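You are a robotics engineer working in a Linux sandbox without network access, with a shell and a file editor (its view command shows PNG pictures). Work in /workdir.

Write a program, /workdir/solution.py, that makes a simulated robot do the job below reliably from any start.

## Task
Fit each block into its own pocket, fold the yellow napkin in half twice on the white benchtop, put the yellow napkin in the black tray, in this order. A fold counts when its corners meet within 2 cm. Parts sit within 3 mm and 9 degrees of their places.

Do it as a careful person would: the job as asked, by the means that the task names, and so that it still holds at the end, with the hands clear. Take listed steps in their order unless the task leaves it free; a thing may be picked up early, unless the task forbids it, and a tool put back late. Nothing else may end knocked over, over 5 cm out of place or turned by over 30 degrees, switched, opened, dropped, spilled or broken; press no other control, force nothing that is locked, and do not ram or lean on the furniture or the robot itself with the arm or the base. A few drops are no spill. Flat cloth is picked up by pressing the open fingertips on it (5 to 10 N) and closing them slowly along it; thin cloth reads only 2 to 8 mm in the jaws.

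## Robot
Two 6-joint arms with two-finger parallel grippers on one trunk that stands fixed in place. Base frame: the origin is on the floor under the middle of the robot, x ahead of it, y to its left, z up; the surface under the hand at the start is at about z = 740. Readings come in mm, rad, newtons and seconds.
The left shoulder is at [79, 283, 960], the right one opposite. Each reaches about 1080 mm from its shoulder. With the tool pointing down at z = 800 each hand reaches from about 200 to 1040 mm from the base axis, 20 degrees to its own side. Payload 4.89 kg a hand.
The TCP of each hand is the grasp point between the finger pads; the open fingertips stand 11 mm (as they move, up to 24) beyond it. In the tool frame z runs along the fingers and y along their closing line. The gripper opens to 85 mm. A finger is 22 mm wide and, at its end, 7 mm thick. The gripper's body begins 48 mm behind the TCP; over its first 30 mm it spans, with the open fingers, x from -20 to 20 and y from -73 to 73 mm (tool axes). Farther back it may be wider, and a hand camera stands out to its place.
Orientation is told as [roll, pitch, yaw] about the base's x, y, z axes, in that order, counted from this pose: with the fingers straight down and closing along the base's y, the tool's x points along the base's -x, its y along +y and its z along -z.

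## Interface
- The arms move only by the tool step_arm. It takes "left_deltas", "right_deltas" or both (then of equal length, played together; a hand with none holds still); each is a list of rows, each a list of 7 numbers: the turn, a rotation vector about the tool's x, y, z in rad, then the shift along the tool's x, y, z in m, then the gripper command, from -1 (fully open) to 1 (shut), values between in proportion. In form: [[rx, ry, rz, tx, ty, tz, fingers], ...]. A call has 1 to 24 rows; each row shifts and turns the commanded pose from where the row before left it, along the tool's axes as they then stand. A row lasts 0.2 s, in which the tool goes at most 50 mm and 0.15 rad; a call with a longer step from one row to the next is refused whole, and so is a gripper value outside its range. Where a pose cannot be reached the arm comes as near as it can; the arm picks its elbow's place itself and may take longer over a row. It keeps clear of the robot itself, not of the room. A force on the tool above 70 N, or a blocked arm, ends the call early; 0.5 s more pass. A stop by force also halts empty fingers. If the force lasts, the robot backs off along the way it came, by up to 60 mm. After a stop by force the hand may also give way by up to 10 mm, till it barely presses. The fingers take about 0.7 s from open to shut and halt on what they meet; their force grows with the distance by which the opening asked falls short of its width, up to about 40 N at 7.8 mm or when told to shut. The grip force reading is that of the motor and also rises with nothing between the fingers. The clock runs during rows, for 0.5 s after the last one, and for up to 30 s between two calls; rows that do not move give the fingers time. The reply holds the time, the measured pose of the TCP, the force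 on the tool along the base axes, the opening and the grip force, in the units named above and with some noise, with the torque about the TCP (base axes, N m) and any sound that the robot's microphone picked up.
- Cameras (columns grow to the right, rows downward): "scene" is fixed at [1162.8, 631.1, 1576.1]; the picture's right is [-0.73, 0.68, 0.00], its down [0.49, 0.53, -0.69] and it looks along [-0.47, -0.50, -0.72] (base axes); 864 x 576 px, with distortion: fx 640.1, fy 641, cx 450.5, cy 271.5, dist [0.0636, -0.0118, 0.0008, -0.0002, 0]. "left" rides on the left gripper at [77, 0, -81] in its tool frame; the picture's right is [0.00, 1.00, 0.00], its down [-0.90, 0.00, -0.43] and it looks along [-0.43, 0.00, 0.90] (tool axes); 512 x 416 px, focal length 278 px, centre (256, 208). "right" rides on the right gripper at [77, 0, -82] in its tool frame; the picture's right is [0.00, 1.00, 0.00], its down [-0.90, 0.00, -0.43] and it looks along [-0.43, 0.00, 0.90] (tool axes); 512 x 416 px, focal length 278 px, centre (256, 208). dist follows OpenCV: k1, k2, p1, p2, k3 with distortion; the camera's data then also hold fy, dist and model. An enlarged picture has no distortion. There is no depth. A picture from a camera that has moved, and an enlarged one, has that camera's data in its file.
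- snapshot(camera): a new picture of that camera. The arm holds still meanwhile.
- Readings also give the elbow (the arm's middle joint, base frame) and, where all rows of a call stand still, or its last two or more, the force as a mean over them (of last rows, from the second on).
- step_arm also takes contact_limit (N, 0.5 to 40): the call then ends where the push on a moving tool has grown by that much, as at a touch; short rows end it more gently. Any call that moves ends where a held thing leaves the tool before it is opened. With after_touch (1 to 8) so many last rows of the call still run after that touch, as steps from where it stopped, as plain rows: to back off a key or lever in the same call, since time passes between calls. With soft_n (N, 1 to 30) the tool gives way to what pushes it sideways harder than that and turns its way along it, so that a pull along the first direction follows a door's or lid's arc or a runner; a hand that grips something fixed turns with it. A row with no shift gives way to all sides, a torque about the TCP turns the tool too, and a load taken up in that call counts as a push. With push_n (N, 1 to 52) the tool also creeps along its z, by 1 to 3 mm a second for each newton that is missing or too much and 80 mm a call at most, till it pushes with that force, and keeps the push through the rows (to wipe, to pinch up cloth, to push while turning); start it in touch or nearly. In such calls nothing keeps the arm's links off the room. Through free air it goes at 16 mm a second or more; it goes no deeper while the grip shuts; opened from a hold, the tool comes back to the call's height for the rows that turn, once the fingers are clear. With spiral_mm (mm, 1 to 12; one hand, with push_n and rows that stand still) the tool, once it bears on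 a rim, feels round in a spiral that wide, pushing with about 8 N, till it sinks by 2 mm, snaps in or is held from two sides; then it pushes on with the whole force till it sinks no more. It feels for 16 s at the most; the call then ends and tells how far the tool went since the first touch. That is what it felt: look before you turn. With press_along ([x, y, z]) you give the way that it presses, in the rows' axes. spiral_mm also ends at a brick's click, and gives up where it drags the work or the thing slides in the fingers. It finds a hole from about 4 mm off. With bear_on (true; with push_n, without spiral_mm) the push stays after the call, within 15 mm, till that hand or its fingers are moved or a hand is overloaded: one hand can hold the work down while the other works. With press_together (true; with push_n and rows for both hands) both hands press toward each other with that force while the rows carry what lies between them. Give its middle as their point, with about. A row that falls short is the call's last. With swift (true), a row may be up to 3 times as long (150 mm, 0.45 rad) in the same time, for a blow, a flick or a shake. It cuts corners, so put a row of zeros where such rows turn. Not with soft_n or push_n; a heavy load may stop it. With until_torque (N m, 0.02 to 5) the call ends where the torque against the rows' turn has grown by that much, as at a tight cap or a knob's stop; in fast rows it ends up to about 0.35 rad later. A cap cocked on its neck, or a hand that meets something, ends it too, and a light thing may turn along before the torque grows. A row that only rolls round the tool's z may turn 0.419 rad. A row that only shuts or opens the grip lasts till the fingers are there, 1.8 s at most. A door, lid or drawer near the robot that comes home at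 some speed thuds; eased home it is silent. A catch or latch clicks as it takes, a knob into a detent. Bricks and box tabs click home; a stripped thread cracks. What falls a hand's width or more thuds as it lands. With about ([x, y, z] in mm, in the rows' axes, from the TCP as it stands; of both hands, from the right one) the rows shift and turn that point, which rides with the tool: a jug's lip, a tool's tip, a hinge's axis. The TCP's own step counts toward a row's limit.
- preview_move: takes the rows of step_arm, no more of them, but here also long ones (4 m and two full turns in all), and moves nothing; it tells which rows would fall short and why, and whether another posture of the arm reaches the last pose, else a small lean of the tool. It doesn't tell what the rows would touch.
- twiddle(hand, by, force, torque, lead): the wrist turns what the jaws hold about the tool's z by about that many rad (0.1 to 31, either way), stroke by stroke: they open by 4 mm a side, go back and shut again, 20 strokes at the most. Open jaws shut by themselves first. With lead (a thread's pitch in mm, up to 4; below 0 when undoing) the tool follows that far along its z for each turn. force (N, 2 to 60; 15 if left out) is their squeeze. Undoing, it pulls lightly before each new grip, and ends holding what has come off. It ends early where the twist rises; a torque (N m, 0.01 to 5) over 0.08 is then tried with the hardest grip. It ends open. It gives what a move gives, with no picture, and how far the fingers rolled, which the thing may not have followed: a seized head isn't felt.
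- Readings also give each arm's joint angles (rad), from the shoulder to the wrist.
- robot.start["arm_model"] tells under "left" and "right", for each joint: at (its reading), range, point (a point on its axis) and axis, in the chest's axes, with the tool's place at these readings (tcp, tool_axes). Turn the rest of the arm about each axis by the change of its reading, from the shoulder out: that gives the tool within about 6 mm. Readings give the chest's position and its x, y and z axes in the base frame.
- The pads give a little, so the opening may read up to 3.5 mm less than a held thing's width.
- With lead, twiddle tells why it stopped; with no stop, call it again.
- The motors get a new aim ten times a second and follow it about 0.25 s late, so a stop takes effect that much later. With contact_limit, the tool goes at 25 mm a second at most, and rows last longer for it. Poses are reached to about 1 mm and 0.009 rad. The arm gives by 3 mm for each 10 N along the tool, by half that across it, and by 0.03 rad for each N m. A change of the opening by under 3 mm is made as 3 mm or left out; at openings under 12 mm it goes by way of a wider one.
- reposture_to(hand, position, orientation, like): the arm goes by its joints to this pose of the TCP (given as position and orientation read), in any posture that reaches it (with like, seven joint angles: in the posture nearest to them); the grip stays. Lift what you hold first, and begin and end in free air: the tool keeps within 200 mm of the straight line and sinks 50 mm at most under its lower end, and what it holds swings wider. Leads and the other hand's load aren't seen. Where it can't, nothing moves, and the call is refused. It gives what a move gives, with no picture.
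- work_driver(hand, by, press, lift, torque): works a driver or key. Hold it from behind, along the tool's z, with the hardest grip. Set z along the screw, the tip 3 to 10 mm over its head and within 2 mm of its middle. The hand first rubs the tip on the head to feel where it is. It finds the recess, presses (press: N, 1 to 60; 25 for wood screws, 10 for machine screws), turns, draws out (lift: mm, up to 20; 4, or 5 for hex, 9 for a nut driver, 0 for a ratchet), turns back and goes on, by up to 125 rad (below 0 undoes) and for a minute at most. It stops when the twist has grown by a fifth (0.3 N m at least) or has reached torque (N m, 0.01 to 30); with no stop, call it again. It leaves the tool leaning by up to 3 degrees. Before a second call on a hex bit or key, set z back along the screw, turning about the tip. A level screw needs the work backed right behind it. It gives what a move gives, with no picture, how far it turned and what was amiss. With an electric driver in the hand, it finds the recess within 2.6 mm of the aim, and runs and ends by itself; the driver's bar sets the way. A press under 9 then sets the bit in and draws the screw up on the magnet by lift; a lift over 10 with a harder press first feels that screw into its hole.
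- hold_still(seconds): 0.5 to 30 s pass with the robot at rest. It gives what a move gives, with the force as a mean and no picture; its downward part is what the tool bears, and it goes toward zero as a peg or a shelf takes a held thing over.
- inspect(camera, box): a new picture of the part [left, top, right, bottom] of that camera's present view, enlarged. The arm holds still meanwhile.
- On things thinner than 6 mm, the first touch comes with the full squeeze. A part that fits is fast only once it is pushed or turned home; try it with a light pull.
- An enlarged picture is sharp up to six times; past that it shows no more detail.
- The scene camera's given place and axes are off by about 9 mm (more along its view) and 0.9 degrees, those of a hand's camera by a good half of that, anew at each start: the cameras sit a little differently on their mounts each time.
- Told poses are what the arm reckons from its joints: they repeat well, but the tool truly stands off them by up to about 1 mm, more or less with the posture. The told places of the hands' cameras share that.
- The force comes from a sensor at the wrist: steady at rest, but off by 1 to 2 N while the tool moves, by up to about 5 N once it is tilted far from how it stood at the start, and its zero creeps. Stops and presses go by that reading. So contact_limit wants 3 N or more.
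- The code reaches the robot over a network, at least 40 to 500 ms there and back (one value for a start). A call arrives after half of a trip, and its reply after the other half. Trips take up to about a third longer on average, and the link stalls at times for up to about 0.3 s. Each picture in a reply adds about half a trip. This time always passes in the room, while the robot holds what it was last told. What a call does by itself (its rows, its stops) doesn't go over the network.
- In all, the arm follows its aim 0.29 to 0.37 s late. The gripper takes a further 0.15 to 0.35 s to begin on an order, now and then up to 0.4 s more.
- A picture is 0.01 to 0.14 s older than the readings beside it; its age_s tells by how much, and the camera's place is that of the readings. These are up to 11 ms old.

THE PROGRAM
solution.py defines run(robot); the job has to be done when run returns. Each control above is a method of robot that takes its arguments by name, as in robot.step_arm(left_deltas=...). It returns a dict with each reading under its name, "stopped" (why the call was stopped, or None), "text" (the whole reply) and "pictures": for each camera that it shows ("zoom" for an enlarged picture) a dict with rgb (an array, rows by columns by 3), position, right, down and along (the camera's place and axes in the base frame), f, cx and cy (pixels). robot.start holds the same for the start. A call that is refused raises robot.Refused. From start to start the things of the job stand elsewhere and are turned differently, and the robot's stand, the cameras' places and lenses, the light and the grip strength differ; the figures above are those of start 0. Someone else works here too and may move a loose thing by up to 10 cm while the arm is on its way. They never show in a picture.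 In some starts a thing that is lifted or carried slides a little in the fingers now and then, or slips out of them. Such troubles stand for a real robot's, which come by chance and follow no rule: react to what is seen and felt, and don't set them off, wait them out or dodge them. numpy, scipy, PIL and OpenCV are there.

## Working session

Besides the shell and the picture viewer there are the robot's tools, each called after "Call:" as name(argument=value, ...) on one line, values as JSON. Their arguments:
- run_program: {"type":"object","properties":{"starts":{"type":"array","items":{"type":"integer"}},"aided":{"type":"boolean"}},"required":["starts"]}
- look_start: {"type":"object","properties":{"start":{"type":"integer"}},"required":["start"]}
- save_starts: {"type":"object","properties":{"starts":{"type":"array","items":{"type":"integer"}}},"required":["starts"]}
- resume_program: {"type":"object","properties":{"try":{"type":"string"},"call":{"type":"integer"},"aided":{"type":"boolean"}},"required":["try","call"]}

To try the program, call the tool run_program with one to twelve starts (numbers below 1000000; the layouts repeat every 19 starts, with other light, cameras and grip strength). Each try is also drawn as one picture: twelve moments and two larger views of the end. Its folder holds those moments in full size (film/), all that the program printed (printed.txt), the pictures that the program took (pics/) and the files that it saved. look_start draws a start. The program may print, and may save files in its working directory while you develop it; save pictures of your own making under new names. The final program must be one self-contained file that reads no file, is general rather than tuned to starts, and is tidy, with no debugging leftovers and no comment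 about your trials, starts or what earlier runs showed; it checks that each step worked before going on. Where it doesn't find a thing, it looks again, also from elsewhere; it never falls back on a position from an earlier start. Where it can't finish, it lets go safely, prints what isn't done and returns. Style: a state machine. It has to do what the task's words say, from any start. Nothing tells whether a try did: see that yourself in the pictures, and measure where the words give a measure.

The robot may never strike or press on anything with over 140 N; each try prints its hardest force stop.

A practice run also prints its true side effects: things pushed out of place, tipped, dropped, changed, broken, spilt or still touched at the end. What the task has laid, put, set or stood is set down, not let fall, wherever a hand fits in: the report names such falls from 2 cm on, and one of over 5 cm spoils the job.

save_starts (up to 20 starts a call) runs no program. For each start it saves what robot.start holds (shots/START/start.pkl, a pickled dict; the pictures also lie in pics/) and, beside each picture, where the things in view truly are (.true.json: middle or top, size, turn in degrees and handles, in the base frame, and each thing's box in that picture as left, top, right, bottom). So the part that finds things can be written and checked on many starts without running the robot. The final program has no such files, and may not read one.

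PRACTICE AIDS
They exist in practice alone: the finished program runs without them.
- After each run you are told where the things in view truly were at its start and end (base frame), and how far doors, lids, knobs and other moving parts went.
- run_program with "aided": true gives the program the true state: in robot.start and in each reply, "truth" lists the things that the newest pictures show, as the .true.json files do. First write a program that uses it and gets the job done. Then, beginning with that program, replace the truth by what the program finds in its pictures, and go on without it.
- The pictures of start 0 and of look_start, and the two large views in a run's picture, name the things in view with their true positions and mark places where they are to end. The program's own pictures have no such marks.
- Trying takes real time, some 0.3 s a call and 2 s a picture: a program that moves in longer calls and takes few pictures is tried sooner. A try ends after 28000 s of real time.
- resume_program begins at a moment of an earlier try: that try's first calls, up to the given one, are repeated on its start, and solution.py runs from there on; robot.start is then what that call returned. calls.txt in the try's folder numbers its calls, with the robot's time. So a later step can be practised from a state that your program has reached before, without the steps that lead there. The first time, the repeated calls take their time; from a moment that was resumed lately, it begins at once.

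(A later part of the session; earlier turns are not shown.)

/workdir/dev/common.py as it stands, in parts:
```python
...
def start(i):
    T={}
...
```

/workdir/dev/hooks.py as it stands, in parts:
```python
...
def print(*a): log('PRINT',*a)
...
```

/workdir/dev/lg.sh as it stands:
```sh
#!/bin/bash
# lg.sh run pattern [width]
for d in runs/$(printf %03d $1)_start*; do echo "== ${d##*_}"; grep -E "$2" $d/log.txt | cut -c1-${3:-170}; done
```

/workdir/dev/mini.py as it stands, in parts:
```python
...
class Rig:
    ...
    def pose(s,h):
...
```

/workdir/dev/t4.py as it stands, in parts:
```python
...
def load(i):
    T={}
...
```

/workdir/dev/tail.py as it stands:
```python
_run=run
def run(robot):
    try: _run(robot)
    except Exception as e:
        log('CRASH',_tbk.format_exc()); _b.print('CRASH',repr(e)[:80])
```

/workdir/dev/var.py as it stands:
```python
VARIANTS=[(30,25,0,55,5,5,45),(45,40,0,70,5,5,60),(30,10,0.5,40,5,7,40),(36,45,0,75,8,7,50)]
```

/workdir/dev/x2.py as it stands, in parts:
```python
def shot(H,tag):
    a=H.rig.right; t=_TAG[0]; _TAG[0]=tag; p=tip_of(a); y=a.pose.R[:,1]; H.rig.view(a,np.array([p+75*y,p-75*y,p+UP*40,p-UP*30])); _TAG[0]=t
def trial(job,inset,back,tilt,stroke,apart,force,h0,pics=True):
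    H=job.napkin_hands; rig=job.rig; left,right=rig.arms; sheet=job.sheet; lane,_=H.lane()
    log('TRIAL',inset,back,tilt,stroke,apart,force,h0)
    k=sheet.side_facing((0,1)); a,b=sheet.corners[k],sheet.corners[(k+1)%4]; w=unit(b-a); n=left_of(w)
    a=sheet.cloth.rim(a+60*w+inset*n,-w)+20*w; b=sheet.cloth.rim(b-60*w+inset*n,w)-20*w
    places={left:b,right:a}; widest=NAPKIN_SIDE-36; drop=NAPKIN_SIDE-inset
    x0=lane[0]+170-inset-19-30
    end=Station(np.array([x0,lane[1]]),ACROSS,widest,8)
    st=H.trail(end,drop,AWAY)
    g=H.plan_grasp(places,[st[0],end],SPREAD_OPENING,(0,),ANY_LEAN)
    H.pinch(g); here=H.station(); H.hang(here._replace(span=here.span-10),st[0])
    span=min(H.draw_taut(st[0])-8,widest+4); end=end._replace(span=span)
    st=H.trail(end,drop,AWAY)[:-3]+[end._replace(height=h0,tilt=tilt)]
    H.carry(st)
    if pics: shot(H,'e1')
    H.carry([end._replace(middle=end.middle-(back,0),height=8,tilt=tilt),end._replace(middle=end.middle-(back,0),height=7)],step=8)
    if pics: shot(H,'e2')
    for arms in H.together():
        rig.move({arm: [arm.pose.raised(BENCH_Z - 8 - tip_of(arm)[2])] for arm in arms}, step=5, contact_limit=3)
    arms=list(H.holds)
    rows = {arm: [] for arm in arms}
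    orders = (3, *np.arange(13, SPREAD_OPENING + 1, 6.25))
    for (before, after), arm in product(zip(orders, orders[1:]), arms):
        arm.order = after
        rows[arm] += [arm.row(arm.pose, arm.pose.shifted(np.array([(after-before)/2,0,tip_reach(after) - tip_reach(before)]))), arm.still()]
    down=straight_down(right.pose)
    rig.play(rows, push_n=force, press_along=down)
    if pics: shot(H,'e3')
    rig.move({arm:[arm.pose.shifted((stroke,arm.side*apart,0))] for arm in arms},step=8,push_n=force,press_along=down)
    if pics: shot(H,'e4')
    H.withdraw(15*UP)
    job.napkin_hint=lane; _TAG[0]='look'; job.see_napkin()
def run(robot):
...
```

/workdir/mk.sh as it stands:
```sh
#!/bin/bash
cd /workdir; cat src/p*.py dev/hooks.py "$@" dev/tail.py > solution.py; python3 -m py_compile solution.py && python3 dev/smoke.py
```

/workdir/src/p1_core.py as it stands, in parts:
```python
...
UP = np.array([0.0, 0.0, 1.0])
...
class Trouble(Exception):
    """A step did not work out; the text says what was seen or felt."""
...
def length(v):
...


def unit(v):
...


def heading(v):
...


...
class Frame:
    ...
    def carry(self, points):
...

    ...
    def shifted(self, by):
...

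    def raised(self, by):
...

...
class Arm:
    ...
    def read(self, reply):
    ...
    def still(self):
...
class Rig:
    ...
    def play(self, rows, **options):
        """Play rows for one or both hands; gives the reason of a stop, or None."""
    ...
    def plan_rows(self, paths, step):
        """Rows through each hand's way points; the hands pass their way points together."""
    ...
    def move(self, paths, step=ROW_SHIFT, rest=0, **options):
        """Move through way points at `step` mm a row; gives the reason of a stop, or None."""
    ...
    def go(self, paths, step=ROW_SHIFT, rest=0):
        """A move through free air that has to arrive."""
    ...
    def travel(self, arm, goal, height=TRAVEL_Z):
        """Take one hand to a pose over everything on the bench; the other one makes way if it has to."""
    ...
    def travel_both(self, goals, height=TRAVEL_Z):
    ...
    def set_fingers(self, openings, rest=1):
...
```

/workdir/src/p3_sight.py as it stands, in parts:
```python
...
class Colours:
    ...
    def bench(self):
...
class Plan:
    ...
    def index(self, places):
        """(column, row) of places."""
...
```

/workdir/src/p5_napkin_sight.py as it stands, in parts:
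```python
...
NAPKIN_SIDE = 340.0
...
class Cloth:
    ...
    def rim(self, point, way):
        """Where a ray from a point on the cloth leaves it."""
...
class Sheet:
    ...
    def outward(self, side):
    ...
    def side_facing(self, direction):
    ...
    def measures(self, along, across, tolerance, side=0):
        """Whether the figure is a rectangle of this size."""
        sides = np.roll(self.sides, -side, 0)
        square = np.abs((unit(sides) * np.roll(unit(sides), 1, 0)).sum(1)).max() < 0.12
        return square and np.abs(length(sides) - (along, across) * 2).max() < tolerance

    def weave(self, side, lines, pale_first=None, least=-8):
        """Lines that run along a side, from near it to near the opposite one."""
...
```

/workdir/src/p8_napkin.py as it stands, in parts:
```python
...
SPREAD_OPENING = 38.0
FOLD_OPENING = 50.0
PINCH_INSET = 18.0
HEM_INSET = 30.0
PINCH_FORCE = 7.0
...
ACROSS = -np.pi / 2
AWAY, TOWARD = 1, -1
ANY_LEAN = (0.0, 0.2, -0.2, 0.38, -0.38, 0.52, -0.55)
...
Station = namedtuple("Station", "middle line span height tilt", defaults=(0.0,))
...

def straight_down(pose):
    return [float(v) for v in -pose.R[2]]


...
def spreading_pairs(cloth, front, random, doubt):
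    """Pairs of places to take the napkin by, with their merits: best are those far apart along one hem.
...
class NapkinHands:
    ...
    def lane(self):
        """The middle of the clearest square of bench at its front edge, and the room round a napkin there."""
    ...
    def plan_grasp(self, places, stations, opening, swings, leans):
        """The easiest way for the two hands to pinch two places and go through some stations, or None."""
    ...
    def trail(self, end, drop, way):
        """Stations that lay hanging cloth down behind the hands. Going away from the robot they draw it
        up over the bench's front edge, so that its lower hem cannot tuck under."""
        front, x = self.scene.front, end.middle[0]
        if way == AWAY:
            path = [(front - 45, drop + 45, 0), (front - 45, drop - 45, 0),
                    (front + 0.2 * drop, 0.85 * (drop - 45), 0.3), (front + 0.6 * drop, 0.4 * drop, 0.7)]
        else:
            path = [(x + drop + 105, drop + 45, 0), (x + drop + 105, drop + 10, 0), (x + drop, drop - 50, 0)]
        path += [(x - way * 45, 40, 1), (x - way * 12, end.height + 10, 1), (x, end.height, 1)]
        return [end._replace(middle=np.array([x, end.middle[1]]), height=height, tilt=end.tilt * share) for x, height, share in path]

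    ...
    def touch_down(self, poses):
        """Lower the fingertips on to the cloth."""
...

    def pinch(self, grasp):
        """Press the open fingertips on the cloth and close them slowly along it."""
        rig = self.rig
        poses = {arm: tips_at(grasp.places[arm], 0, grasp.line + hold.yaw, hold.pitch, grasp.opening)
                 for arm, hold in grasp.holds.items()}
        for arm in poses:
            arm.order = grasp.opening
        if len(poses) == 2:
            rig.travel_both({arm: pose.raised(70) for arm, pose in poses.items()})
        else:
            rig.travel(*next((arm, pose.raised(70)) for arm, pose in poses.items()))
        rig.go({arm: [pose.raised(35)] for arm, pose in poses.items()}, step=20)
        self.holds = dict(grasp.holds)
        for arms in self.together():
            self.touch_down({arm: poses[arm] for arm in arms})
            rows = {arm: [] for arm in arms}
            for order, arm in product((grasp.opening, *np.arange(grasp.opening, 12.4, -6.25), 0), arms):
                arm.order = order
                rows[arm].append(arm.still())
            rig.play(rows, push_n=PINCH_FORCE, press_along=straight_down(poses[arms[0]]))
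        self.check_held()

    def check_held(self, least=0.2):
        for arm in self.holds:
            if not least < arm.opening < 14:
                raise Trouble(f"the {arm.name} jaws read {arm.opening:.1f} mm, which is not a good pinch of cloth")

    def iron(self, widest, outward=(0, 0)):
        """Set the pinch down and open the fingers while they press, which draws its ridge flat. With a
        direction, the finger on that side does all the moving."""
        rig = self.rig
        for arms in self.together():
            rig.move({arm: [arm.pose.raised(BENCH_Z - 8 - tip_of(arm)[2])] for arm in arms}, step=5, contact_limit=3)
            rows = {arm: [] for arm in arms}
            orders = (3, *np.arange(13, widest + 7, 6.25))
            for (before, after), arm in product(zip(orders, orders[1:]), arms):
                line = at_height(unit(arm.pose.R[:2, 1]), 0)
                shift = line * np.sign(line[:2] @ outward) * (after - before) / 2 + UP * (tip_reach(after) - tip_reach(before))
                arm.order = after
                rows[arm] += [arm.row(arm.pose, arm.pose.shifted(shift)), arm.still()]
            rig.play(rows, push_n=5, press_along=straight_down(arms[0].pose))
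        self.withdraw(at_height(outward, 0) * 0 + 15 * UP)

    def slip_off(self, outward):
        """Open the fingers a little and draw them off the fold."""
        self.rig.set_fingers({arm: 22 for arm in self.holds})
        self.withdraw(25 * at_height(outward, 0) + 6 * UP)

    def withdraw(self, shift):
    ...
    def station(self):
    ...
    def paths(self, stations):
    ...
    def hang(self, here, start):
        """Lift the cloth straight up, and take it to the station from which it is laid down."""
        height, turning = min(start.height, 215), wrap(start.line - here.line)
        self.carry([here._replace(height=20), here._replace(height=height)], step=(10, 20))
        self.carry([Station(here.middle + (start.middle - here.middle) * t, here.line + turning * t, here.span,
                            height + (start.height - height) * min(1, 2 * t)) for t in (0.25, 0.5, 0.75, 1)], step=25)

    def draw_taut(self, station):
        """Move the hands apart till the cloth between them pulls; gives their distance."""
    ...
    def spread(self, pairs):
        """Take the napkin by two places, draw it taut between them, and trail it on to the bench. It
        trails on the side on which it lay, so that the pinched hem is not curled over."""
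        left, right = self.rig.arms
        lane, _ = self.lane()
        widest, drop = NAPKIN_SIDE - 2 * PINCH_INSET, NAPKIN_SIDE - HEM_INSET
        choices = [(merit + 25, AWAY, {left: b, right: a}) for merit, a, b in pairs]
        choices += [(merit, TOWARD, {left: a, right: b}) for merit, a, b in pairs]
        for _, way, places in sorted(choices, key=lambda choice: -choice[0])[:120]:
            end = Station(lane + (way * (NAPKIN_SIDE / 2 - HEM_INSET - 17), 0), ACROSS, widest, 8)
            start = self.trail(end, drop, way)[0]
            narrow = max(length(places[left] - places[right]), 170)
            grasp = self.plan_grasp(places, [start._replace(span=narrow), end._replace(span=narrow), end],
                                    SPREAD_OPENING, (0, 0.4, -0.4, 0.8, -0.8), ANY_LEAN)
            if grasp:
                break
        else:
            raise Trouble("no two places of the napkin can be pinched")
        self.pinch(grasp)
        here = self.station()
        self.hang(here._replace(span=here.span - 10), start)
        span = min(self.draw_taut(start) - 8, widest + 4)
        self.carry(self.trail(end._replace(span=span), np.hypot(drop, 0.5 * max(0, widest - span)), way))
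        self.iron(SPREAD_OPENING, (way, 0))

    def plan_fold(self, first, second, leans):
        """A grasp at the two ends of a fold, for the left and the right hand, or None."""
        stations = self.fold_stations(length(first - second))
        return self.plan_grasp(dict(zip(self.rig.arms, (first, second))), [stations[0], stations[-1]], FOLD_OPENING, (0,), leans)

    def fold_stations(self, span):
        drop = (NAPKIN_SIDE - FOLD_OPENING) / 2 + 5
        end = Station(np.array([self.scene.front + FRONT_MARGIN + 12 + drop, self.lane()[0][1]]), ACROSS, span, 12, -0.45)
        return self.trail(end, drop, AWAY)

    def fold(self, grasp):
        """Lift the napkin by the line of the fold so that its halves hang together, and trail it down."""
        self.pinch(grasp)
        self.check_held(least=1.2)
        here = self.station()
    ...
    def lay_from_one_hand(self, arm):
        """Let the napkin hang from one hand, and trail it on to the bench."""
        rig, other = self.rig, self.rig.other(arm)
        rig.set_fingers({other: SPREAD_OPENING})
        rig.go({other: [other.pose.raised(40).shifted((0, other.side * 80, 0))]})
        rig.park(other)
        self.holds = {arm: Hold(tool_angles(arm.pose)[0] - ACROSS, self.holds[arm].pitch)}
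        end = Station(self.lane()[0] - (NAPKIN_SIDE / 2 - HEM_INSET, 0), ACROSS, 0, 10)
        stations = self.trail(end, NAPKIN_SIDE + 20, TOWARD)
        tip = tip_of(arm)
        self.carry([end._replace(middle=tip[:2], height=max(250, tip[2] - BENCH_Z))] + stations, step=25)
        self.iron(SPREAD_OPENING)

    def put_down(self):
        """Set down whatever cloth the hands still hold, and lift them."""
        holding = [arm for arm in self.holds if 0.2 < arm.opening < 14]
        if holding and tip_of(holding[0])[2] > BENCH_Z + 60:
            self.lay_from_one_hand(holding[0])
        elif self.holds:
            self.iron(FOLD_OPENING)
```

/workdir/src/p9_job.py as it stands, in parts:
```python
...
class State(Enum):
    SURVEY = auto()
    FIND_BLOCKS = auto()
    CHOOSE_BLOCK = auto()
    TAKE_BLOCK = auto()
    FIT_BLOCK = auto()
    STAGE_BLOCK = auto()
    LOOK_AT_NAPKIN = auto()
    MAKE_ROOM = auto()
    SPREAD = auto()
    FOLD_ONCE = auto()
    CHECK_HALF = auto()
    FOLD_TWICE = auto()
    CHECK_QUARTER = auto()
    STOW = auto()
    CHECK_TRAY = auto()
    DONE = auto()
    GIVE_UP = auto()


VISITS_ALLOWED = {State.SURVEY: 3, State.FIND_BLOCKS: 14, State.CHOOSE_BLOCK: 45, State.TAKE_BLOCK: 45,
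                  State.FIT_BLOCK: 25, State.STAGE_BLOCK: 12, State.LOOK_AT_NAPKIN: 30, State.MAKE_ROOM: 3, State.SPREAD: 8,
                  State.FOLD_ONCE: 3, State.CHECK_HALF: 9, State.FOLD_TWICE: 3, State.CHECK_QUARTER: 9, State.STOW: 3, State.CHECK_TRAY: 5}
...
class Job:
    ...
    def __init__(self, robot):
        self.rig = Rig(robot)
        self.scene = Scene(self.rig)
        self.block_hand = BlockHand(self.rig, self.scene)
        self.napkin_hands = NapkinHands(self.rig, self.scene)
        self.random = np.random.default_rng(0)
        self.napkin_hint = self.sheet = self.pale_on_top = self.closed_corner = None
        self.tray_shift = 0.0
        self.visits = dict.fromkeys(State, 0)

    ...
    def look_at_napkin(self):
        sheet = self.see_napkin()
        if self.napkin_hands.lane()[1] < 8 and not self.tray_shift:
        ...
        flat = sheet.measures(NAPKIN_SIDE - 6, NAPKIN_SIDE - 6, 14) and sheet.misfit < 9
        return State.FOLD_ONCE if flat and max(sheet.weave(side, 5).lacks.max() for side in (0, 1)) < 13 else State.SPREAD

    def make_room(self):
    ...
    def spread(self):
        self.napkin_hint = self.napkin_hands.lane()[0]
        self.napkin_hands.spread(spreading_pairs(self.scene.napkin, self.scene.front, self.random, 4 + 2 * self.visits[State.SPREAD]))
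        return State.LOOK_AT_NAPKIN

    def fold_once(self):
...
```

View /workdir/v/a.png

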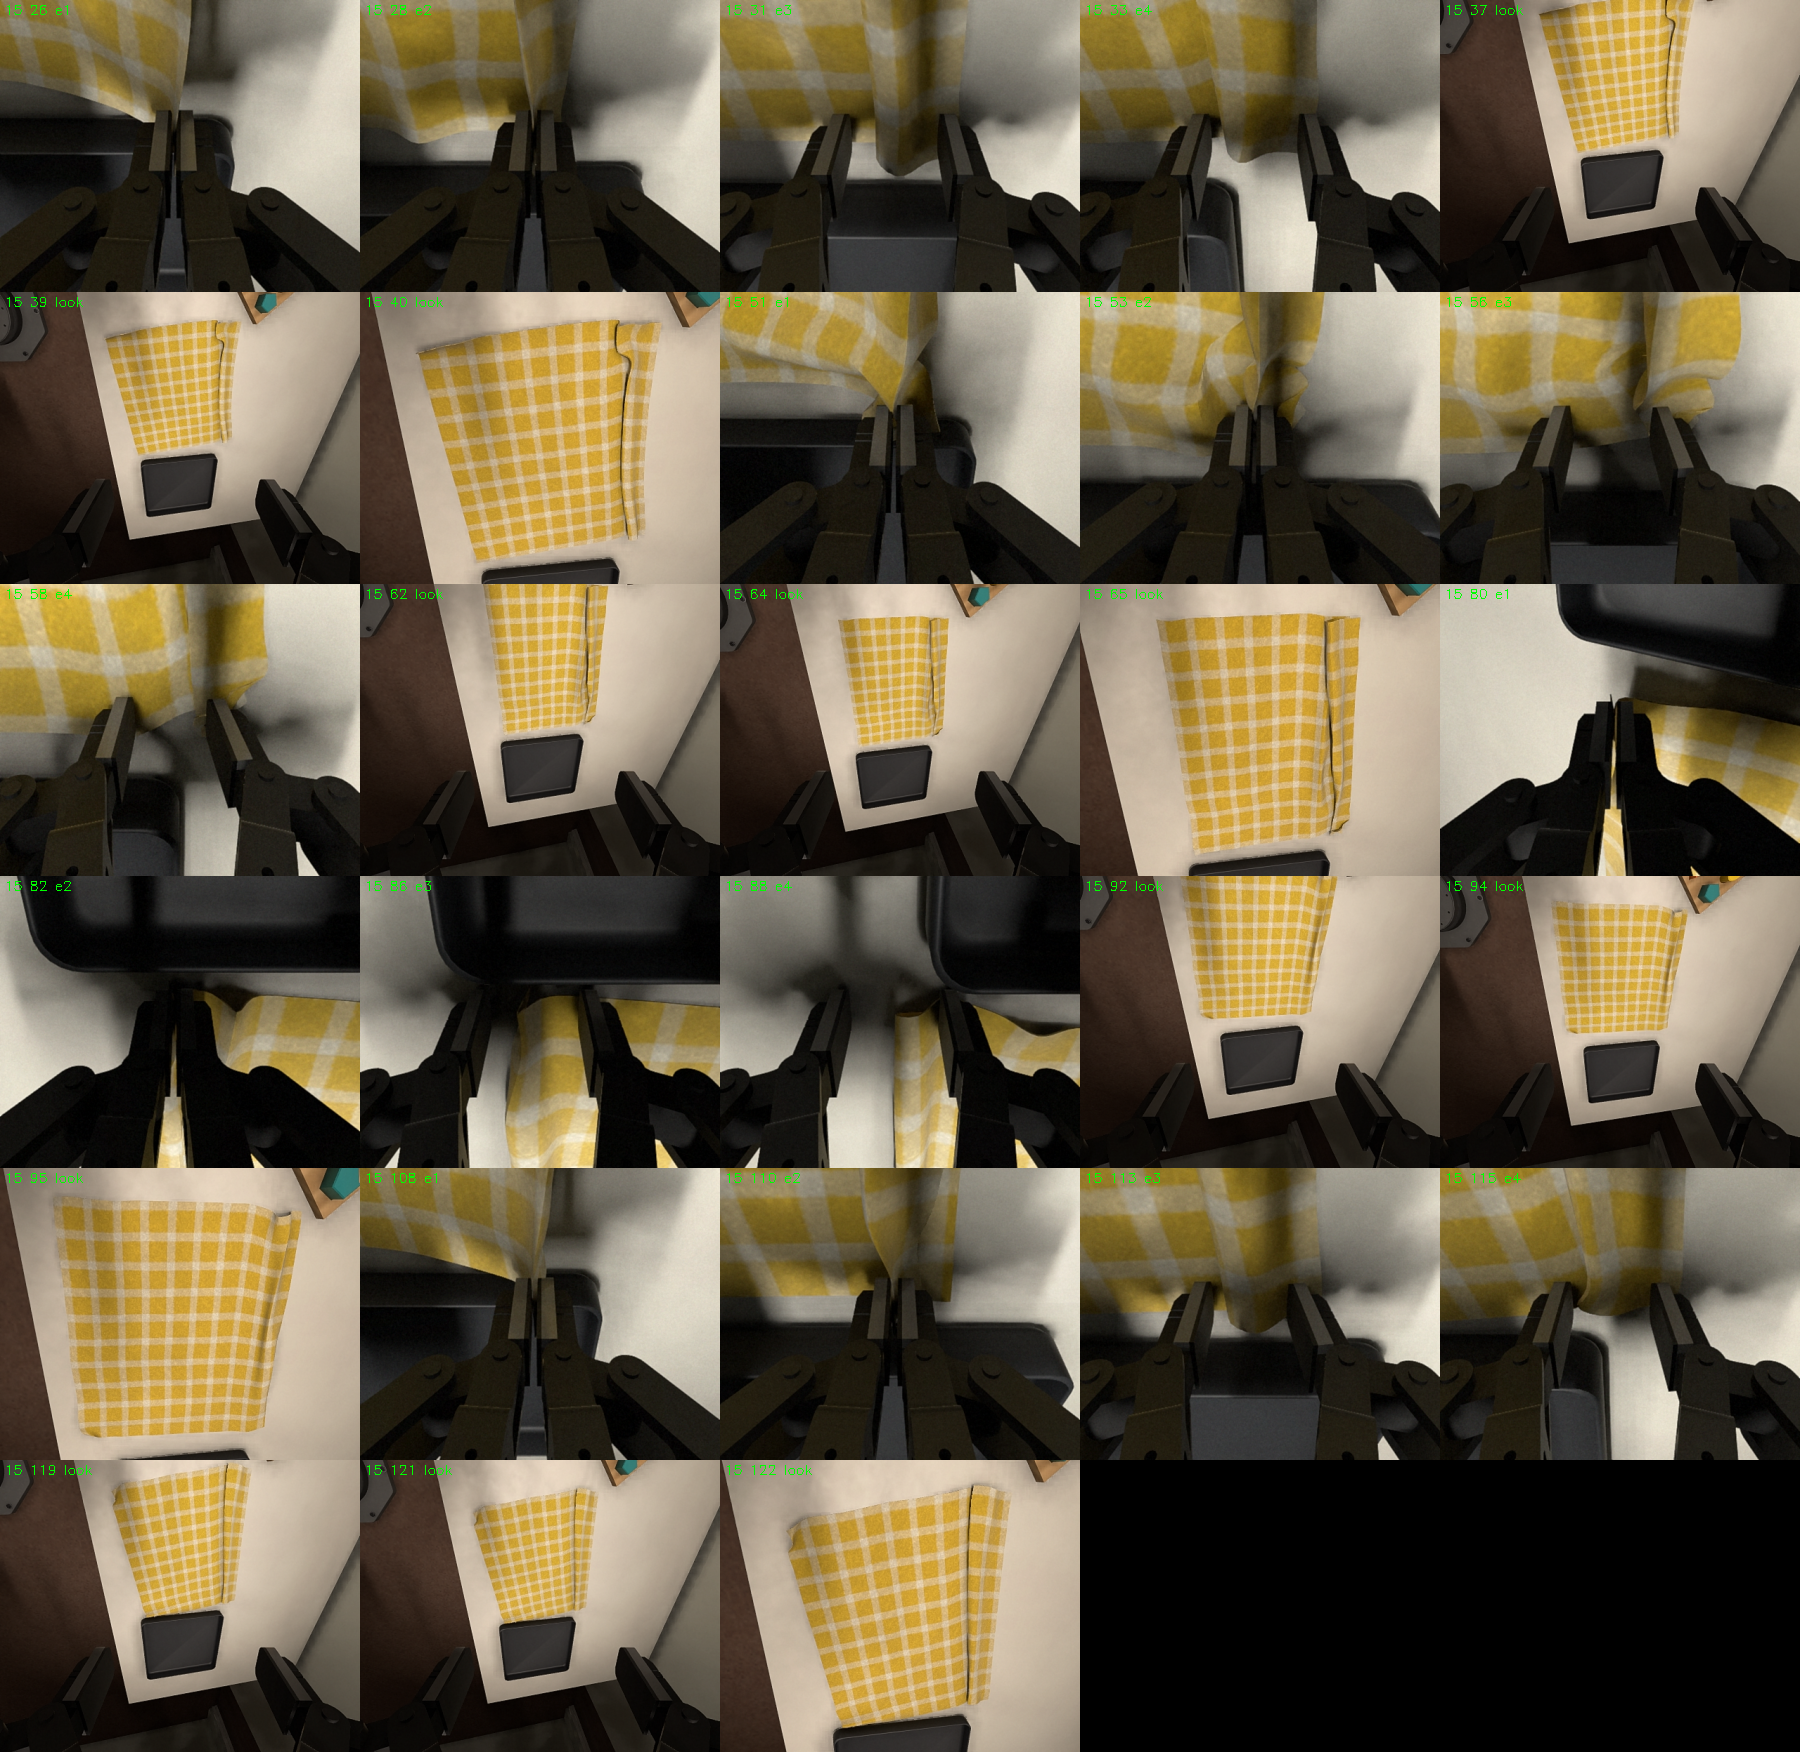

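```bash
cd /workdir && python3 - <<'EOF'
s=open('dev/x2.py').read()
a=s.index("    if pics: shot(H,'e1')"); b=s.index("    job.napkin_hint=lane")
s=s[:a]+'''    low=end._replace(middle=end.middle-(back,0),height=4)
    H.carry([low._replace(height=9),low],step=8)
    rig.set_fingers({a:24 for a in H.holds})
    rig.go(H.paths([low._replace(height=32)]),step=12)
    for a in H.holds: a.order=0
    flap=low._replace(middle=low.middle+(ahead,0),span=span-apart,height=0)
    rig.go(H.paths([flap._replace(height=32)]),rest=3)
    if pics: shot(H,'e3')
    poses=H.poses(flap); H.touch_down(poses)
    rig.move({arm:[arm.pose.shifted((stroke,0,0))] for arm in H.holds},step=8,push_n=force,press_along=straight_down(right.pose))
    if pics: shot(H,'e4')
    H.withdraw(15*UP)
'''+s[b:]
s=s.replace("def trial(job,inset,back,tilt,stroke,apart,force,h0,pics=True):","def trial(job,inset,back,ahead,stroke,apart,force,h0,pics=True):\n    tilt=0").replace("back,tilt,stroke,apart,force,h0)\n    k=","back,ahead,stroke,apart,force,h0)\n    k=").replace("x0=lane[0]+170-inset-19-30","x0=lane[0]+170-inset-19-32")
open('dev/x2.py','w').write(s)
EOF
echo 'VARIANTS=[(40,30,14,100,16,6,50),(34,22,10,90,16,6,42),(46,36,18,110,16,6,58),(40,24,14,95,30,4,46)]' > dev/var.py; ./mk.sh dev/resume.py dev/x2.py dev/var.py
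```

```text
smoke ok
```

Call:
resume_program(try="009_start15", call=267, aided=true)

```text
start 15: the program ran to its end; ended at 770 s after 125 calls; force stops 0; side effects: none; picture: runs/024_start15/film.png
truly, at the start (base frame, mm): block board middle [955.0, 77.0, 750.0], turned 40.0 degrees; square block middle [925.0, 253.0, 761.0], turned 166.0 degrees; round block middle [708.0, 32.0, 761.0], turned -103.0 degrees; hexagonal block middle [652.0, -49.0, 761.0], turned -45.0 degrees; triangular block middle [817.0, 362.0, 761.0], turned 133.0 degrees; oblong block middle [677.0, 112.0, 761.0], turned -30.0 degrees; half-round block middle [810.0, 13.0, 761.0], turned -86.0 degrees; pentagonal block middle [741.0, 303.0, 761.0], turned 18.0 degrees; oval block middle [792.0, 108.0, 761.0], turned -159.0 degrees; trapezoid block middle [647.0, 395.0, 761.0], turned -75.0 degrees; yellow napkin middle [818.0, -199.0, 760.0], its own corners [[808.0, -108.0, 741.0], [742.0, -179.0, 741.0], [819.0, -292.0, 741.0], [905.0, -139.0, 741.0]], 27% lying open; white benchtop top [925.0, -150.0, 740.0], turned -90.0 degrees; kit tray top [770.0, -485.0, 744.0], turned -90.0 degrees; black tray middle [770.0, -485.0, 755.0], turned -90.0 degrees
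truly, at the end (base frame, mm): block board middle [955.0, 77.0, 750.0], turned 40.0 degrees; square block middle [877.0, 84.0, 768.0], turned 129.0 degrees; round block middle [919.0, 119.0, 768.0], turned -95.0 degrees; hexagonal block middle [962.0, 155.0, 768.0], turned -21.0 degrees; triangular block middle [910.0, 37.0, 768.0], turned 160.0 degrees; oblong block middle [955.0, 77.0, 768.0], turned 39.0 degrees; half-round block middle [997.0, 114.0, 768.0], turned 40.0 degrees; pentagonal block middle [948.0, 0.0, 768.0], turned -33.0 degrees; oval block middle [990.0, 34.0, 768.0], turned -141.0 degrees; trapezoid block middle [1034.0, 69.0, 768.0], turned 40.0 degrees; yellow napkin middle [655.0, -64.0, 735.0], its own corners [[877.0, -15.0, 750.0], [571.0, 22.0, 744.0], [550.0, -65.0, 600.0], [687.0, -76.0, 741.0]], 36% lying open; white benchtop top [925.0, -150.0, 740.0], turned -90.0 degrees; kit tray top [770.0, -520.0, 744.0], turned -90.0 degrees
```

```bash
cd /workdir && dev/lg.sh 24 'TRIAL|NAP l|LACKS|PINCHED|PRINT|CRASH' 200 | tail -n +4; cat > dev/last.py <<'EOF'
# last.py run_start tags : picture numbers, only the last of each consecutive same-tag group
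import pickle,glob,sys
a,b=sys.argv[1].split('_'); L=[(int(f[-7:-4]),pickle.load(open(f,'rb'))['tag']) for f in sorted(glob.glob(f'/workdir/runs/{int(a):03d}_start{b}/k/*.pkl'))]
print(','.join(str(n) for (n,t),(m,u) in zip(L,L[1:]+[(0,None)]) if (t!=u or m-n>3) and t.startswith(tuple(sys.argv[2].split(',')))))
EOF
python3 dev/sh.py 6 310 24_15 $(python3 dev/last.py 24_15 e,look) x
```

```text
[14 518s/23] TRIAL 40 30 14 100 16 6 50
[19 534s/45] PINCHED [1.9, 1.5]
[42 579s/164] NAP look [[936, -343, 743], [890, -25, 752], [614, -11, 753], [606, -337, 741]] open 0.88 top 760.0
[42 579s/164] TRIAL 34 22 10 90 16 6 42
[47 599s/199] PINCHED [1.9, 3.7]
[69 644s/291] NAP look [[660, -399, 743], [975, -360, 741], [916, -35, 741], [601, -111, 741]] open 0.91 top 763.0
[69 644s/291] LACKS [[[1, 0, 0, 1, 2], [36, 19, 6, 2, -3]], [[3, 0, 1, 1, 3], [21, 19, 16, 11, 8]]]
[69 644s/291] TRIAL 46 36 18 110 16 6 58
[73 663s/322] PINCHED [2.2, 2.2]
[95 707s/440] NAP look [[614, -89, 742], [691, -399, 741], [944, -353, 743], [877, -32, 741]] open 0.77 top 763.0
[95 707s/440] TRIAL 40 24 14 95 30 4 46
[99 725s/467] PINCHED [2.2, 1.9]
[121 769s/579] NAP look [[877, -15, 750], [571, 22, 744], [550, -65, 600], [687, -76, 741]] open 0.36 top 765.0
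```

View /workdir/v/a.png

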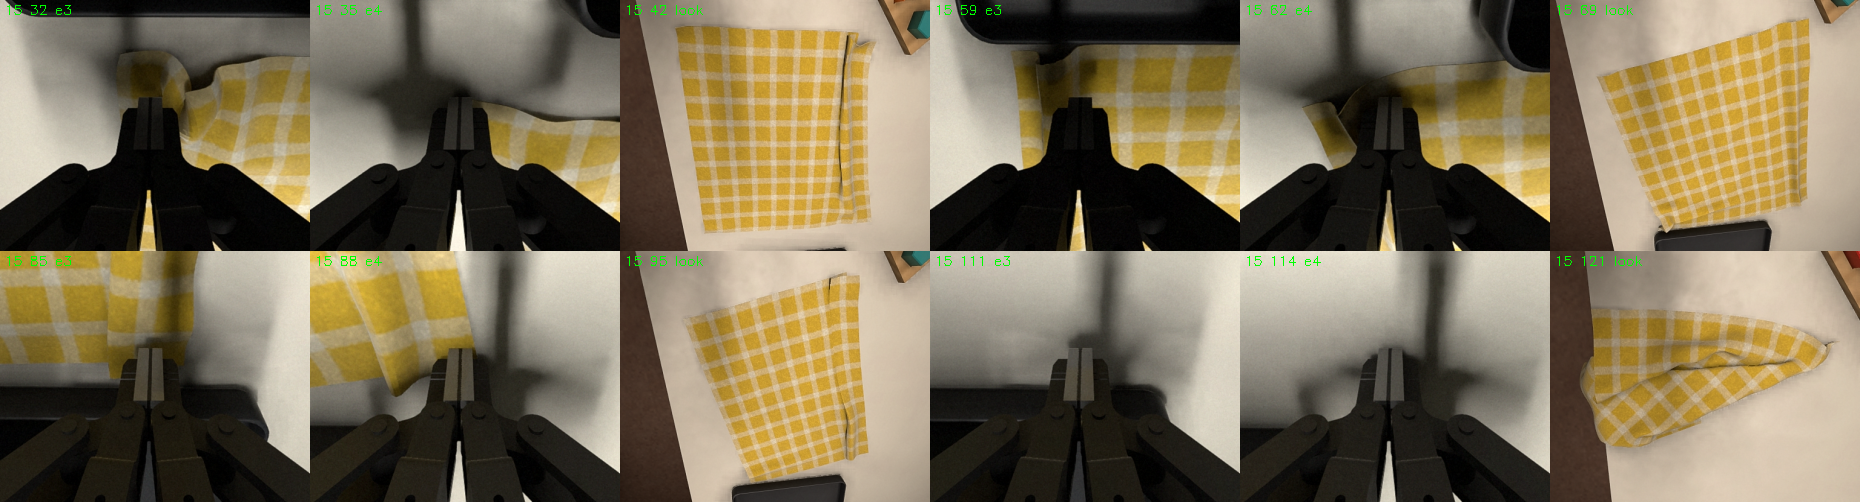

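```bash
cd /workdir && grep -E '^\[(33|34|35|60|61|86|87|10[0-9]) ' runs/024_start15/log.txt | cut -c1-300
```

```text
[33 563s/136]   step_arm 9 {'contact_limit': 4} l p[827.1, -85.4, 766.0] a[-1.572, -0.016, 0.044] f[-0.1, 0.2, 1.3] w0.0 r p[828.7, -350.7, 765.9] a[1.566, 0.002, 0.005] f[-0.3, -0.3, 1.9] w0.0 stopped in row 9 (left hand): the force on the tool changed by as much as was asked; the commanded pose no
[34 567s/149]   step_arm 13 {'push_n': 6, 'press_along': [-0.0019999986666669333, -0.004999969166737708, 0.9999855000517082]} l p[863.6, -51.5, 765.8] a[-1.573, -0.024, 0.047] f[-0.8, -4.7, 6.2] w0.0 r p[928.4, -349.7, 765.5] a[1.567, -0.002, 0.005] f[-2.7, 3.0, 6.0] w0.0
[35 567s/150]   pic right e4
[60 629s/268]   step_arm 9 {'contact_limit': 4} l p[837.1, -71.3, 765.4] a[-1.571, -0.022, 0.045] f[-0.7, 0.6, 2.1] w0.0 r p[838.4, -364.1, 765.6] a[1.572, 0.002, 0.002] f[-0.4, -0.9, 1.1] w0.0 stopped in row 9 (left hand): the force on the tool changed by as much as was asked; the commanded pose no
[61 632s/276]   step_arm 12 {'push_n': 6, 'press_along': [-0.0019999986666669333, -0.001999994666670933, 0.9999960000053333]} l p[871.1, -40.2, 765.2] a[-1.57, -0.028, 0.047] f[-0.9, -3.7, 6.3] w0.0 r p[927.9, -362.0, 765.6] a[1.572, -0.0, 0.002] f[-2.1, 2.1, 5.0] w0.0
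[86 692s/414]   step_arm 9 {'contact_limit': 4} l p[819.4, -77.9, 766.3] a[-1.572, -0.005, 0.014] f[0.5, 0.1, 1.8] w0.0 r p[820.7, -358.3, 766.8] a[-1.571, -0.0, 0.004] f[-0.1, 0.1, 1.5] w0.0 stopped in row 9 (right hand): the force on the tool changed by as much as was asked; the commanded pose now
[87 695s/427]   step_arm 14 {'push_n': 6, 'press_along': [-0.0, -0.003999989333341867, 0.9999920000106667]} l p[861.0, -40.4, 765.8] a[-1.572, -0.003, 0.012] f[-0.7, -3.7, 6.1] w0.0 r p[930.2, -357.6, 765.9] a[-1.571, 0.004, 0.003] f[-2.2, 1.9, 4.8] w0.0
[100 728s/476]   step_arm 12  l p[649.0, -125.9, 975.1] a[0.248, 0.005, 0.002] f[0.1, 0.9, -1.1] w1.9 r p[855.2, -71.9, 974.5] a[0.251, -0.001, 0.0] f[0.0, 0.1, -0.9] w1.9
[101 733s/490]   step_arm 20  l p[528.6, -111.6, 1109.4] a[-1.567, 0.002, -0.002] f[0.5, 0.6, -0.1] w1.9 r p[527.6, -324.6, 1108.3] a[-1.569, -0.0, 0.005] f[0.3, -1.2, -0.3] w1.9
[102 733s/491]   pic scene h_look
[102 733s/491] NAP h_look [[542, -92, 1069], [527, -86, 787], [536, -400, 813], [545, -331, 1053]] open 0.19 top 1088.0
[103 736s/501]   step_arm 14 {'contact_limit': 3.5} l p[528.7, -55.8, 1109.6] a[-1.565, 0.002, 0.0] f[0.0, 0.4, -0.6] w1.9 r p[528.4, -379.9, 1108.5] a[-1.567, -0.004, 0.002] f[-0.1, -0.4, -0.1] w0.7 stopped in row 14 (right hand): the force on the tool changed by as much as was asked; the commanded
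[104 738s/506]   step_arm 3 {'contact_limit': 3.5} l p[527.8, -43.1, 1108.8] a[-1.574, 0.002, 0.0] f[-0.2, 0.1, -0.2] w1.9 r p[527.3, -393.4, 1109.0] a[-1.576, 0.007, -0.002] f[-0.2, -0.3, -0.5] w0.7
[104 738s/506] TAUT 350.18
[105 743s/524]   step_arm 24  l p[797.0, -66.2, 846.4] a[-1.576, -0.024, 0.045] f[-0.6, 0.1, -0.3] w1.9 r p[798.2, -372.3, 846.9] a[-1.567, -0.005, -0.007] f[-0.2, -0.5, -0.4] w0.7
[106 745s/528]   step_arm 3  l p[841.1, -65.2, 810.1] a[-1.578, -0.047, 0.089] f[-1.1, 0.8, 0.0] w1.9 r p[843.9, -373.1, 809.6] a[-1.567, -0.005, -0.007] f[-0.4, 0.2, -0.5] w0.7
[107 747s/534]   step_arm 7  l p[820.5, -64.5, 768.3] a[-1.569, -0.001, 0.005] f[-0.4, 0.5, 0.9] w1.9 r p[820.6, -372.2, 768.2] a[-1.567, -0.002, 0.002] f[0.5, -0.1, -0.3] w0.7
[108 748s/539]   step_arm 2  l p[820.6, -64.2, 767.3] a[-1.569, -0.001, 0.005] f[-0.0, 0.2, 0.3] w24.1 r p[820.6, -372.2, 768.3] a[-1.576, -0.002, 0.002] f[0.3, -0.2, -0.3] w24.1
[109 750s/541]   step_arm 3  l p[819.6, -64.0, 796.5] a[-1.569, 0.002, -0.005] f[-0.3, 0.0, -0.6] w24.1 r p[819.4, -371.4, 795.5] a[-1.569, -0.002, 0.002] f[0.0, -0.6, -0.5] w24.1
```

```bash
cd /workdir && python3 - <<'EOF'
s=open('src/p8_napkin.py').read()
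def rep(a,b):
    global s
    assert s.count(a)==1,(s.count(a),a)
    s=s.replace(a,b)
rep("HEM_INSET = 30.0","HEM_INSET = 36.0")
rep("""        path += [(x - way * 45, 40, 1), (x - way * 12, end.height + 10, 1), (x, end.height, 1)]
        return""","""        path += [(x - way * 45, 40, 1), (x - way * 12, end.height + 10, 1)] if end.height < 30 else []
        path += [(x, end.height, 1)]
        return""")
rep("def check_held(self, least=0.2):","def check_held(self, least=1.0):")
a=s.index("    def iron(self"); b=s.index("    def slip_off")
s=s[:a]+'''    def lay_hem(self, station, way):
        """Come down while backing off, which lays the hem beyond the pinch outward, and let go."""
        low = station._replace(middle=station.middle - (way * 28, 0), height=5)
        self.carry([low._replace(height=10), low], step=8)
        self.rig.set_fingers({arm: 24 for arm in self.holds})
        self.withdraw(28 * UP)

'''+s[b:]
rep("""            end = Station(lane + (way * (NAPKIN_SIDE / 2 - HEM_INSET - 17), 0), ACROSS, widest, 8)
""","""            end = Station(lane + (way * (NAPKIN_SIDE / 2 - HEM_INSET - 44), 0), ACROSS, widest, HEM_INSET + 10)
""")
rep("""            grasp = self.plan_grasp(places, [start._replace(span=narrow), end._replace(span=narrow), end],
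""","""            grasp = self.plan_grasp(places, [start._replace(span=narrow), end._replace(span=narrow), end._replace(height=5)],
""")
rep("""        self.carry(self.trail(end._replace(span=span), np.hypot(drop, 0.5 * max(0, widest - span)), way))
        self.iron(SPREAD_OPENING, (way, 0))
""","""        self.carry(self.trail(end._replace(span=span), np.hypot(drop, 0.5 * max(0, widest - span)), way))
        self.lay_hem(end._replace(span=span), way)
        return way

    def stroke(self, places, ends):
        \"\"\"Press the shut fingertips on two places of the cloth and draw it along with them.\"\"\"
        rig, (left, right) = self.rig, self.rig.arms
        first, last = (Station((p[left] + p[right]) / 2, heading(p[right] - p[left]), length(p[right] - p[left]), 0) for p in (places, ends))
        grasp = self.plan_grasp(places, [last], 0.0, (0, 0.4, -0.4, 0.8, -0.8), ANY_LEAN)
        if grasp is None:
            raise Trouble("the hem cannot be reached for smoothing")
        poses = self.approach(grasp)
        self.touch_down(poses)
        rows = rig.plan_rows({arm: [goal.shifted(arm.pose.p - poses[arm].p)] for arm, goal in self.poses(last).items()}, 8)
        rig.play({arm: [arm.still()] * 2 + own for arm, own in rows.items()}, push_n=6, press_along=straight_down(*poses.values()))
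        self.withdraw(15 * UP)
""")
rep("first, last = (Station((p[left] + p[right]) / 2, heading(p[right] - p[left]), length(p[right] - p[left]), 0) for p in (places, ends))",
    "last = Station((ends[left] + ends[right]) / 2, heading(ends[right] - ends[left]), length(ends[right] - ends[left]), 0)")
rep('''def straight_down(pose):
    return [float(v) for v in -pose.R[2]]''','''def straight_down(*poses):
    return [float(v) for v in -unit(sum(pose.R[2] for pose in poses))]''')
rep('''    def pinch(self, grasp):
        """Press the open fingertips on the cloth and close them slowly along it."""
        rig = self.rig
        poses''','''    def approach(self, grasp):
        """Bring the hands over the places of a grasp; gives their poses on the bench."""
        rig = self.rig
        poses''')
rep('''        if len(poses) == 2:
            rig.travel_both({arm: pose.raised(70) for arm, pose in poses.items()})
        else:
            rig.travel(*next((arm, pose.raised(70)) for arm, pose in poses.items()))
        rig.go({arm: [pose.raised(35)] for arm, pose in poses.items()}, step=20)
        self.holds = dict(grasp.holds)
''','''        if len(poses) == 2:
            rig.travel_both({arm: pose.raised(70) for arm, pose in poses.items()})
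        else:
            rig.travel(*next((arm, pose.raised(70)) for arm, pose in poses.items()))
        rig.go({arm: [pose.raised(35)] for arm, pose in poses.items()}, step=20)
        self.holds = dict(grasp.holds)
        return poses

    def pinch(self, grasp):
        """Press the open fingertips on the cloth and close them slowly along it."""
        poses = self.approach(grasp)
''')
rep("            rig.play(rows, push_n=PINCH_FORCE,","            self.rig.play(rows, push_n=PINCH_FORCE,")
rep("""        end = Station(self.lane()[0] - (NAPKIN_SIDE / 2 - HEM_INSET, 0), ACROSS, 0, 10)
""","""        end = Station(self.lane()[0] - (NAPKIN_SIDE / 2 - HEM_INSET - 28, 0), ACROSS, 0, HEM_INSET + 10)
""")
rep("""step=25)
        self.iron(SPREAD_OPENING)
""","""step=25)
        self.lay_hem(end, TOWARD)
""")
rep("""        holding = [arm for arm in self.holds if 0.2 < arm.opening < 14]""","""        holding = [arm for arm in self.holds if 1.0 < arm.opening < 14]""")
rep("""            self.iron(FOLD_OPENING)""","""            self.rig.set_fingers({arm: SPREAD_OPENING for arm in self.holds})
            self.withdraw(20 * UP)""")
open('src/p8_napkin.py','w').write(s)

s=open('src/p9_job.py').read()
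rep("    SPREAD = auto()\n","    SPREAD = auto()\n    SMOOTH = auto()\n")
rep("State.SPREAD: 8,","State.SPREAD: 5, State.SMOOTH: 12,")
rep("self.napkin_hint = self.sheet = self.pale_on_top = self.closed_corner = None","self.napkin_hint = self.sheet = self.pale_on_top = self.closed_corner = None\n        self.pleats = []")
rep("""        return State.FOLD_ONCE if flat and max(sheet.weave(side, 5).lacks.max() for side in (0, 1)) < 13 else State.SPREAD
""","""        if flat and max(sheet.weave(side, 5).lacks.sum(1).max() for side in (0, 1)) < 14:
            return State.FOLD_ONCE
        if self.pleats and sheet.measures(NAPKIN_SIDE - 10, NAPKIN_SIDE - 50, (20, 55), sheet.side_facing(self.pleats[0])):
            return State.SMOOTH
        return State.SPREAD
""")
rep("""        self.napkin_hands.spread(spreading_pairs(self.scene.napkin, self.scene.front, self.random, 4 + 2 * self.visits[State.SPREAD]))
        return State.LOOK_AT_NAPKIN
""","""        self.pleats = []
        way = self.napkin_hands.spread(spreading_pairs(self.scene.napkin, self.scene.front, self.random, 4 + 2 * self.visits[State.SPREAD]))
        self.pleats = [(way, 0)] * 2
        return State.LOOK_AT_NAPKIN

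    def smooth(self):
        \"\"\"Draw out the pleat that the pinch has left along a hem.\"\"\"
        sheet = self.sheet
        side = sheet.side_facing(self.pleats.pop())
        places, ends = {}, {}
        for inner in sheet.inside_ends(side, 24, 45):
            arm = self.rig.left if inner[1] > sheet.cloth.middle[1] else self.rig.right
            hem, opposite = (sheet.cloth.rim(inner, sign * sheet.outward(side)) for sign in (1, -1))
            places[arm] = hem - 10 * sheet.outward(side)
            ends[arm] = places[arm] + (NAPKIN_SIDE + 10 - length(hem - opposite)) * sheet.outward(side)
        self.napkin_hint = self.napkin_hands.lane()[0]
        self.napkin_hands.stroke(places, ends)
        return State.LOOK_AT_NAPKIN
""")
open('src/p9_job.py','w').write(s)

s=open('src/p5_napkin_sight.py').read()
rep("""        return square and np.abs(length(sides) - (along, across) * 2).max() < tolerance
""","""        return square and (np.abs(length(sides).reshape(2, 2) - (along, across)) < tolerance).all()

    def inside_ends(self, side, from_ends, from_side):
        \"\"\"Two places on the cloth, so far from a side and from the rim at either end of it.\"\"\"
        middle = self.corners[side] + self.sides[side] / 2 - from_side * self.outward(side)
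        return [self.cloth.rim(middle, way) - from_ends * way for way in (-self.way(side), self.way(side))]
""")
open('src/p5_napkin_sight.py','w').write(s)
EOF
./mk.sh dev/resume.py
```

```text
smoke ok
```

Call:
resume_program(try="009_start15", call=267, aided=true)

```text
start 15: the program ran to its end; ended at 814 s after 110 calls; force stops 0; side effects: none; picture: runs/025_start15/film.png
truly, at the start (base frame, mm): block board middle [955.0, 77.0, 750.0], turned 40.0 degrees; square block middle [925.0, 253.0, 761.0], turned 166.0 degrees; round block middle [708.0, 32.0, 761.0], turned -103.0 degrees; hexagonal block middle [652.0, -49.0, 761.0], turned -45.0 degrees; triangular block middle [817.0, 362.0, 761.0], turned 133.0 degrees; oblong block middle [677.0, 112.0, 761.0], turned -30.0 degrees; half-round block middle [810.0, 13.0, 761.0], turned -86.0 degrees; pentagonal block middle [741.0, 303.0, 761.0], turned 18.0 degrees; oval block middle [792.0, 108.0, 761.0], turned -159.0 degrees; trapezoid block middle [647.0, 395.0, 761.0], turned -75.0 degrees; yellow napkin middle [818.0, -199.0, 760.0], its own corners [[808.0, -108.0, 741.0], [742.0, -179.0, 741.0], [819.0, -292.0, 741.0], [905.0, -139.0, 741.0]], 27% lying open; white benchtop top [925.0, -150.0, 740.0], turned -90.0 degrees; kit tray top [770.0, -485.0, 744.0], turned -90.0 degrees; black tray middle [770.0, -485.0, 755.0], turned -90.0 degrees
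truly, at the end (base frame, mm): block board middle [955.0, 77.0, 750.0], turned 40.0 degrees; square block middle [877.0, 84.0, 768.0], turned 129.0 degrees; round block middle [919.0, 119.0, 768.0], turned -95.0 degrees; hexagonal block middle [962.0, 155.0, 768.0], turned -21.0 degrees; triangular block middle [910.0, 37.0, 768.0], turned 160.0 degrees; oblong block middle [955.0, 77.0, 768.0], turned 39.0 degrees; half-round block middle [997.0, 114.0, 768.0], turned 40.0 degrees; pentagonal block middle [948.0, 0.0, 768.0], turned -33.0 degrees; oval block middle [990.0, 34.0, 768.0], turned -141.0 degrees; trapezoid block middle [1034.0, 69.0, 768.0], turned 40.0 degrees; yellow napkin middle [825.0, -227.0, 757.0], its own corners [[885.0, -184.0, 742.0], [652.0, -200.0, 741.0], [919.0, -234.0, 742.0], [872.0, -141.0, 740.0]], 27% lying open; white benchtop top [925.0, -150.0, 740.0], turned -90.0 degrees; kit tray top [770.0, -520.0, 744.0], turned -90.0 degrees
```

```bash
cd /workdir && cat > dev/L.sh <<'EOF'
#!/bin/bash
/workdir/dev/lg.sh $1 'STATE (sp|sm|fo|st|ma)|NAP [lc]|LACKS|LEDGES|GAPS|PINCHED|TAUT|PRINT|CRASH|GATH' 190 | sed -E 's/^\[([0-9]+) [^]]*\]/\1/; s/, /,/g; s/look_at_napkin //'
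EOF
chmod +x dev/L.sh; dev/L.sh 25;  python3 dev/sh.py 5 370 25_15 $(python3 dev/last.py 25_15 look,check,h_,s_,p_) x
```

```text
== start15
5 NAP [[915,-20,744],[596,-30,759],[598,-357,756],[917,-350,741]] open 0.97 top 759.0
5 LACKS [[[1,0,1,2,3],[2,2,3,0,2]],[[14,6,3,6,16],[5,3,3,4,5]]]
5 STATE make_room 
14 NAP [[915,-20,744],[596,-30,759],[598,-357,756],[917,-350,741]] open 0.97 top 759.0
14 LACKS [[[1,1,1,2,3],[2,2,1,1,1]],[[13,5,3,6,15],[6,3,3,3,4]]]
14 STATE spread 
20 PINCHED [1.1,1.9]
21 PRINT SPREAD: the left jaws read 0.7 mm,which is not a good pinch of cloth
33 NAP [[894,-213,752],[1030,-157,741],[916,-198,747],[711,-225,749]] open 0.47 top 774.0
33 STATE spread 
37 PINCHED [3.7,1.5]
40 TAUT 303.95
53 NAP [[745,-132,747],[845,-378,743],[627,-189,747],[757,-16,754]] open 0.5 top 776.0
53 STATE spread 
59 PINCHED [1.9,1.9]
62 TAUT 305.92
71 NAP [[785,-259,742],[614,-212,742],[831,-57,758],[740,-322,741]] open 0.4 top 791.0
71 STATE spread 
77 PINCHED [1.9,0.0]
77 PRINT SPREAD: the right jaws read 0.0 mm,which is not a good pinch of cloth
84 NAP [[779,-255,742],[609,-218,741],[840,-62,753],[741,-320,741]] open 0.4 top 791.0
84 STATE spread 
90 PINCHED [1.9,1.9]
91 PRINT SPREAD: the left hand ended 52 mm short (out of reach)
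106 NAP [[885,-184,742],[652,-200,741],[919,-234,742],[872,-141,740]] open 0.27 top 790.0
106 PRINT GIVE_UP 9
```

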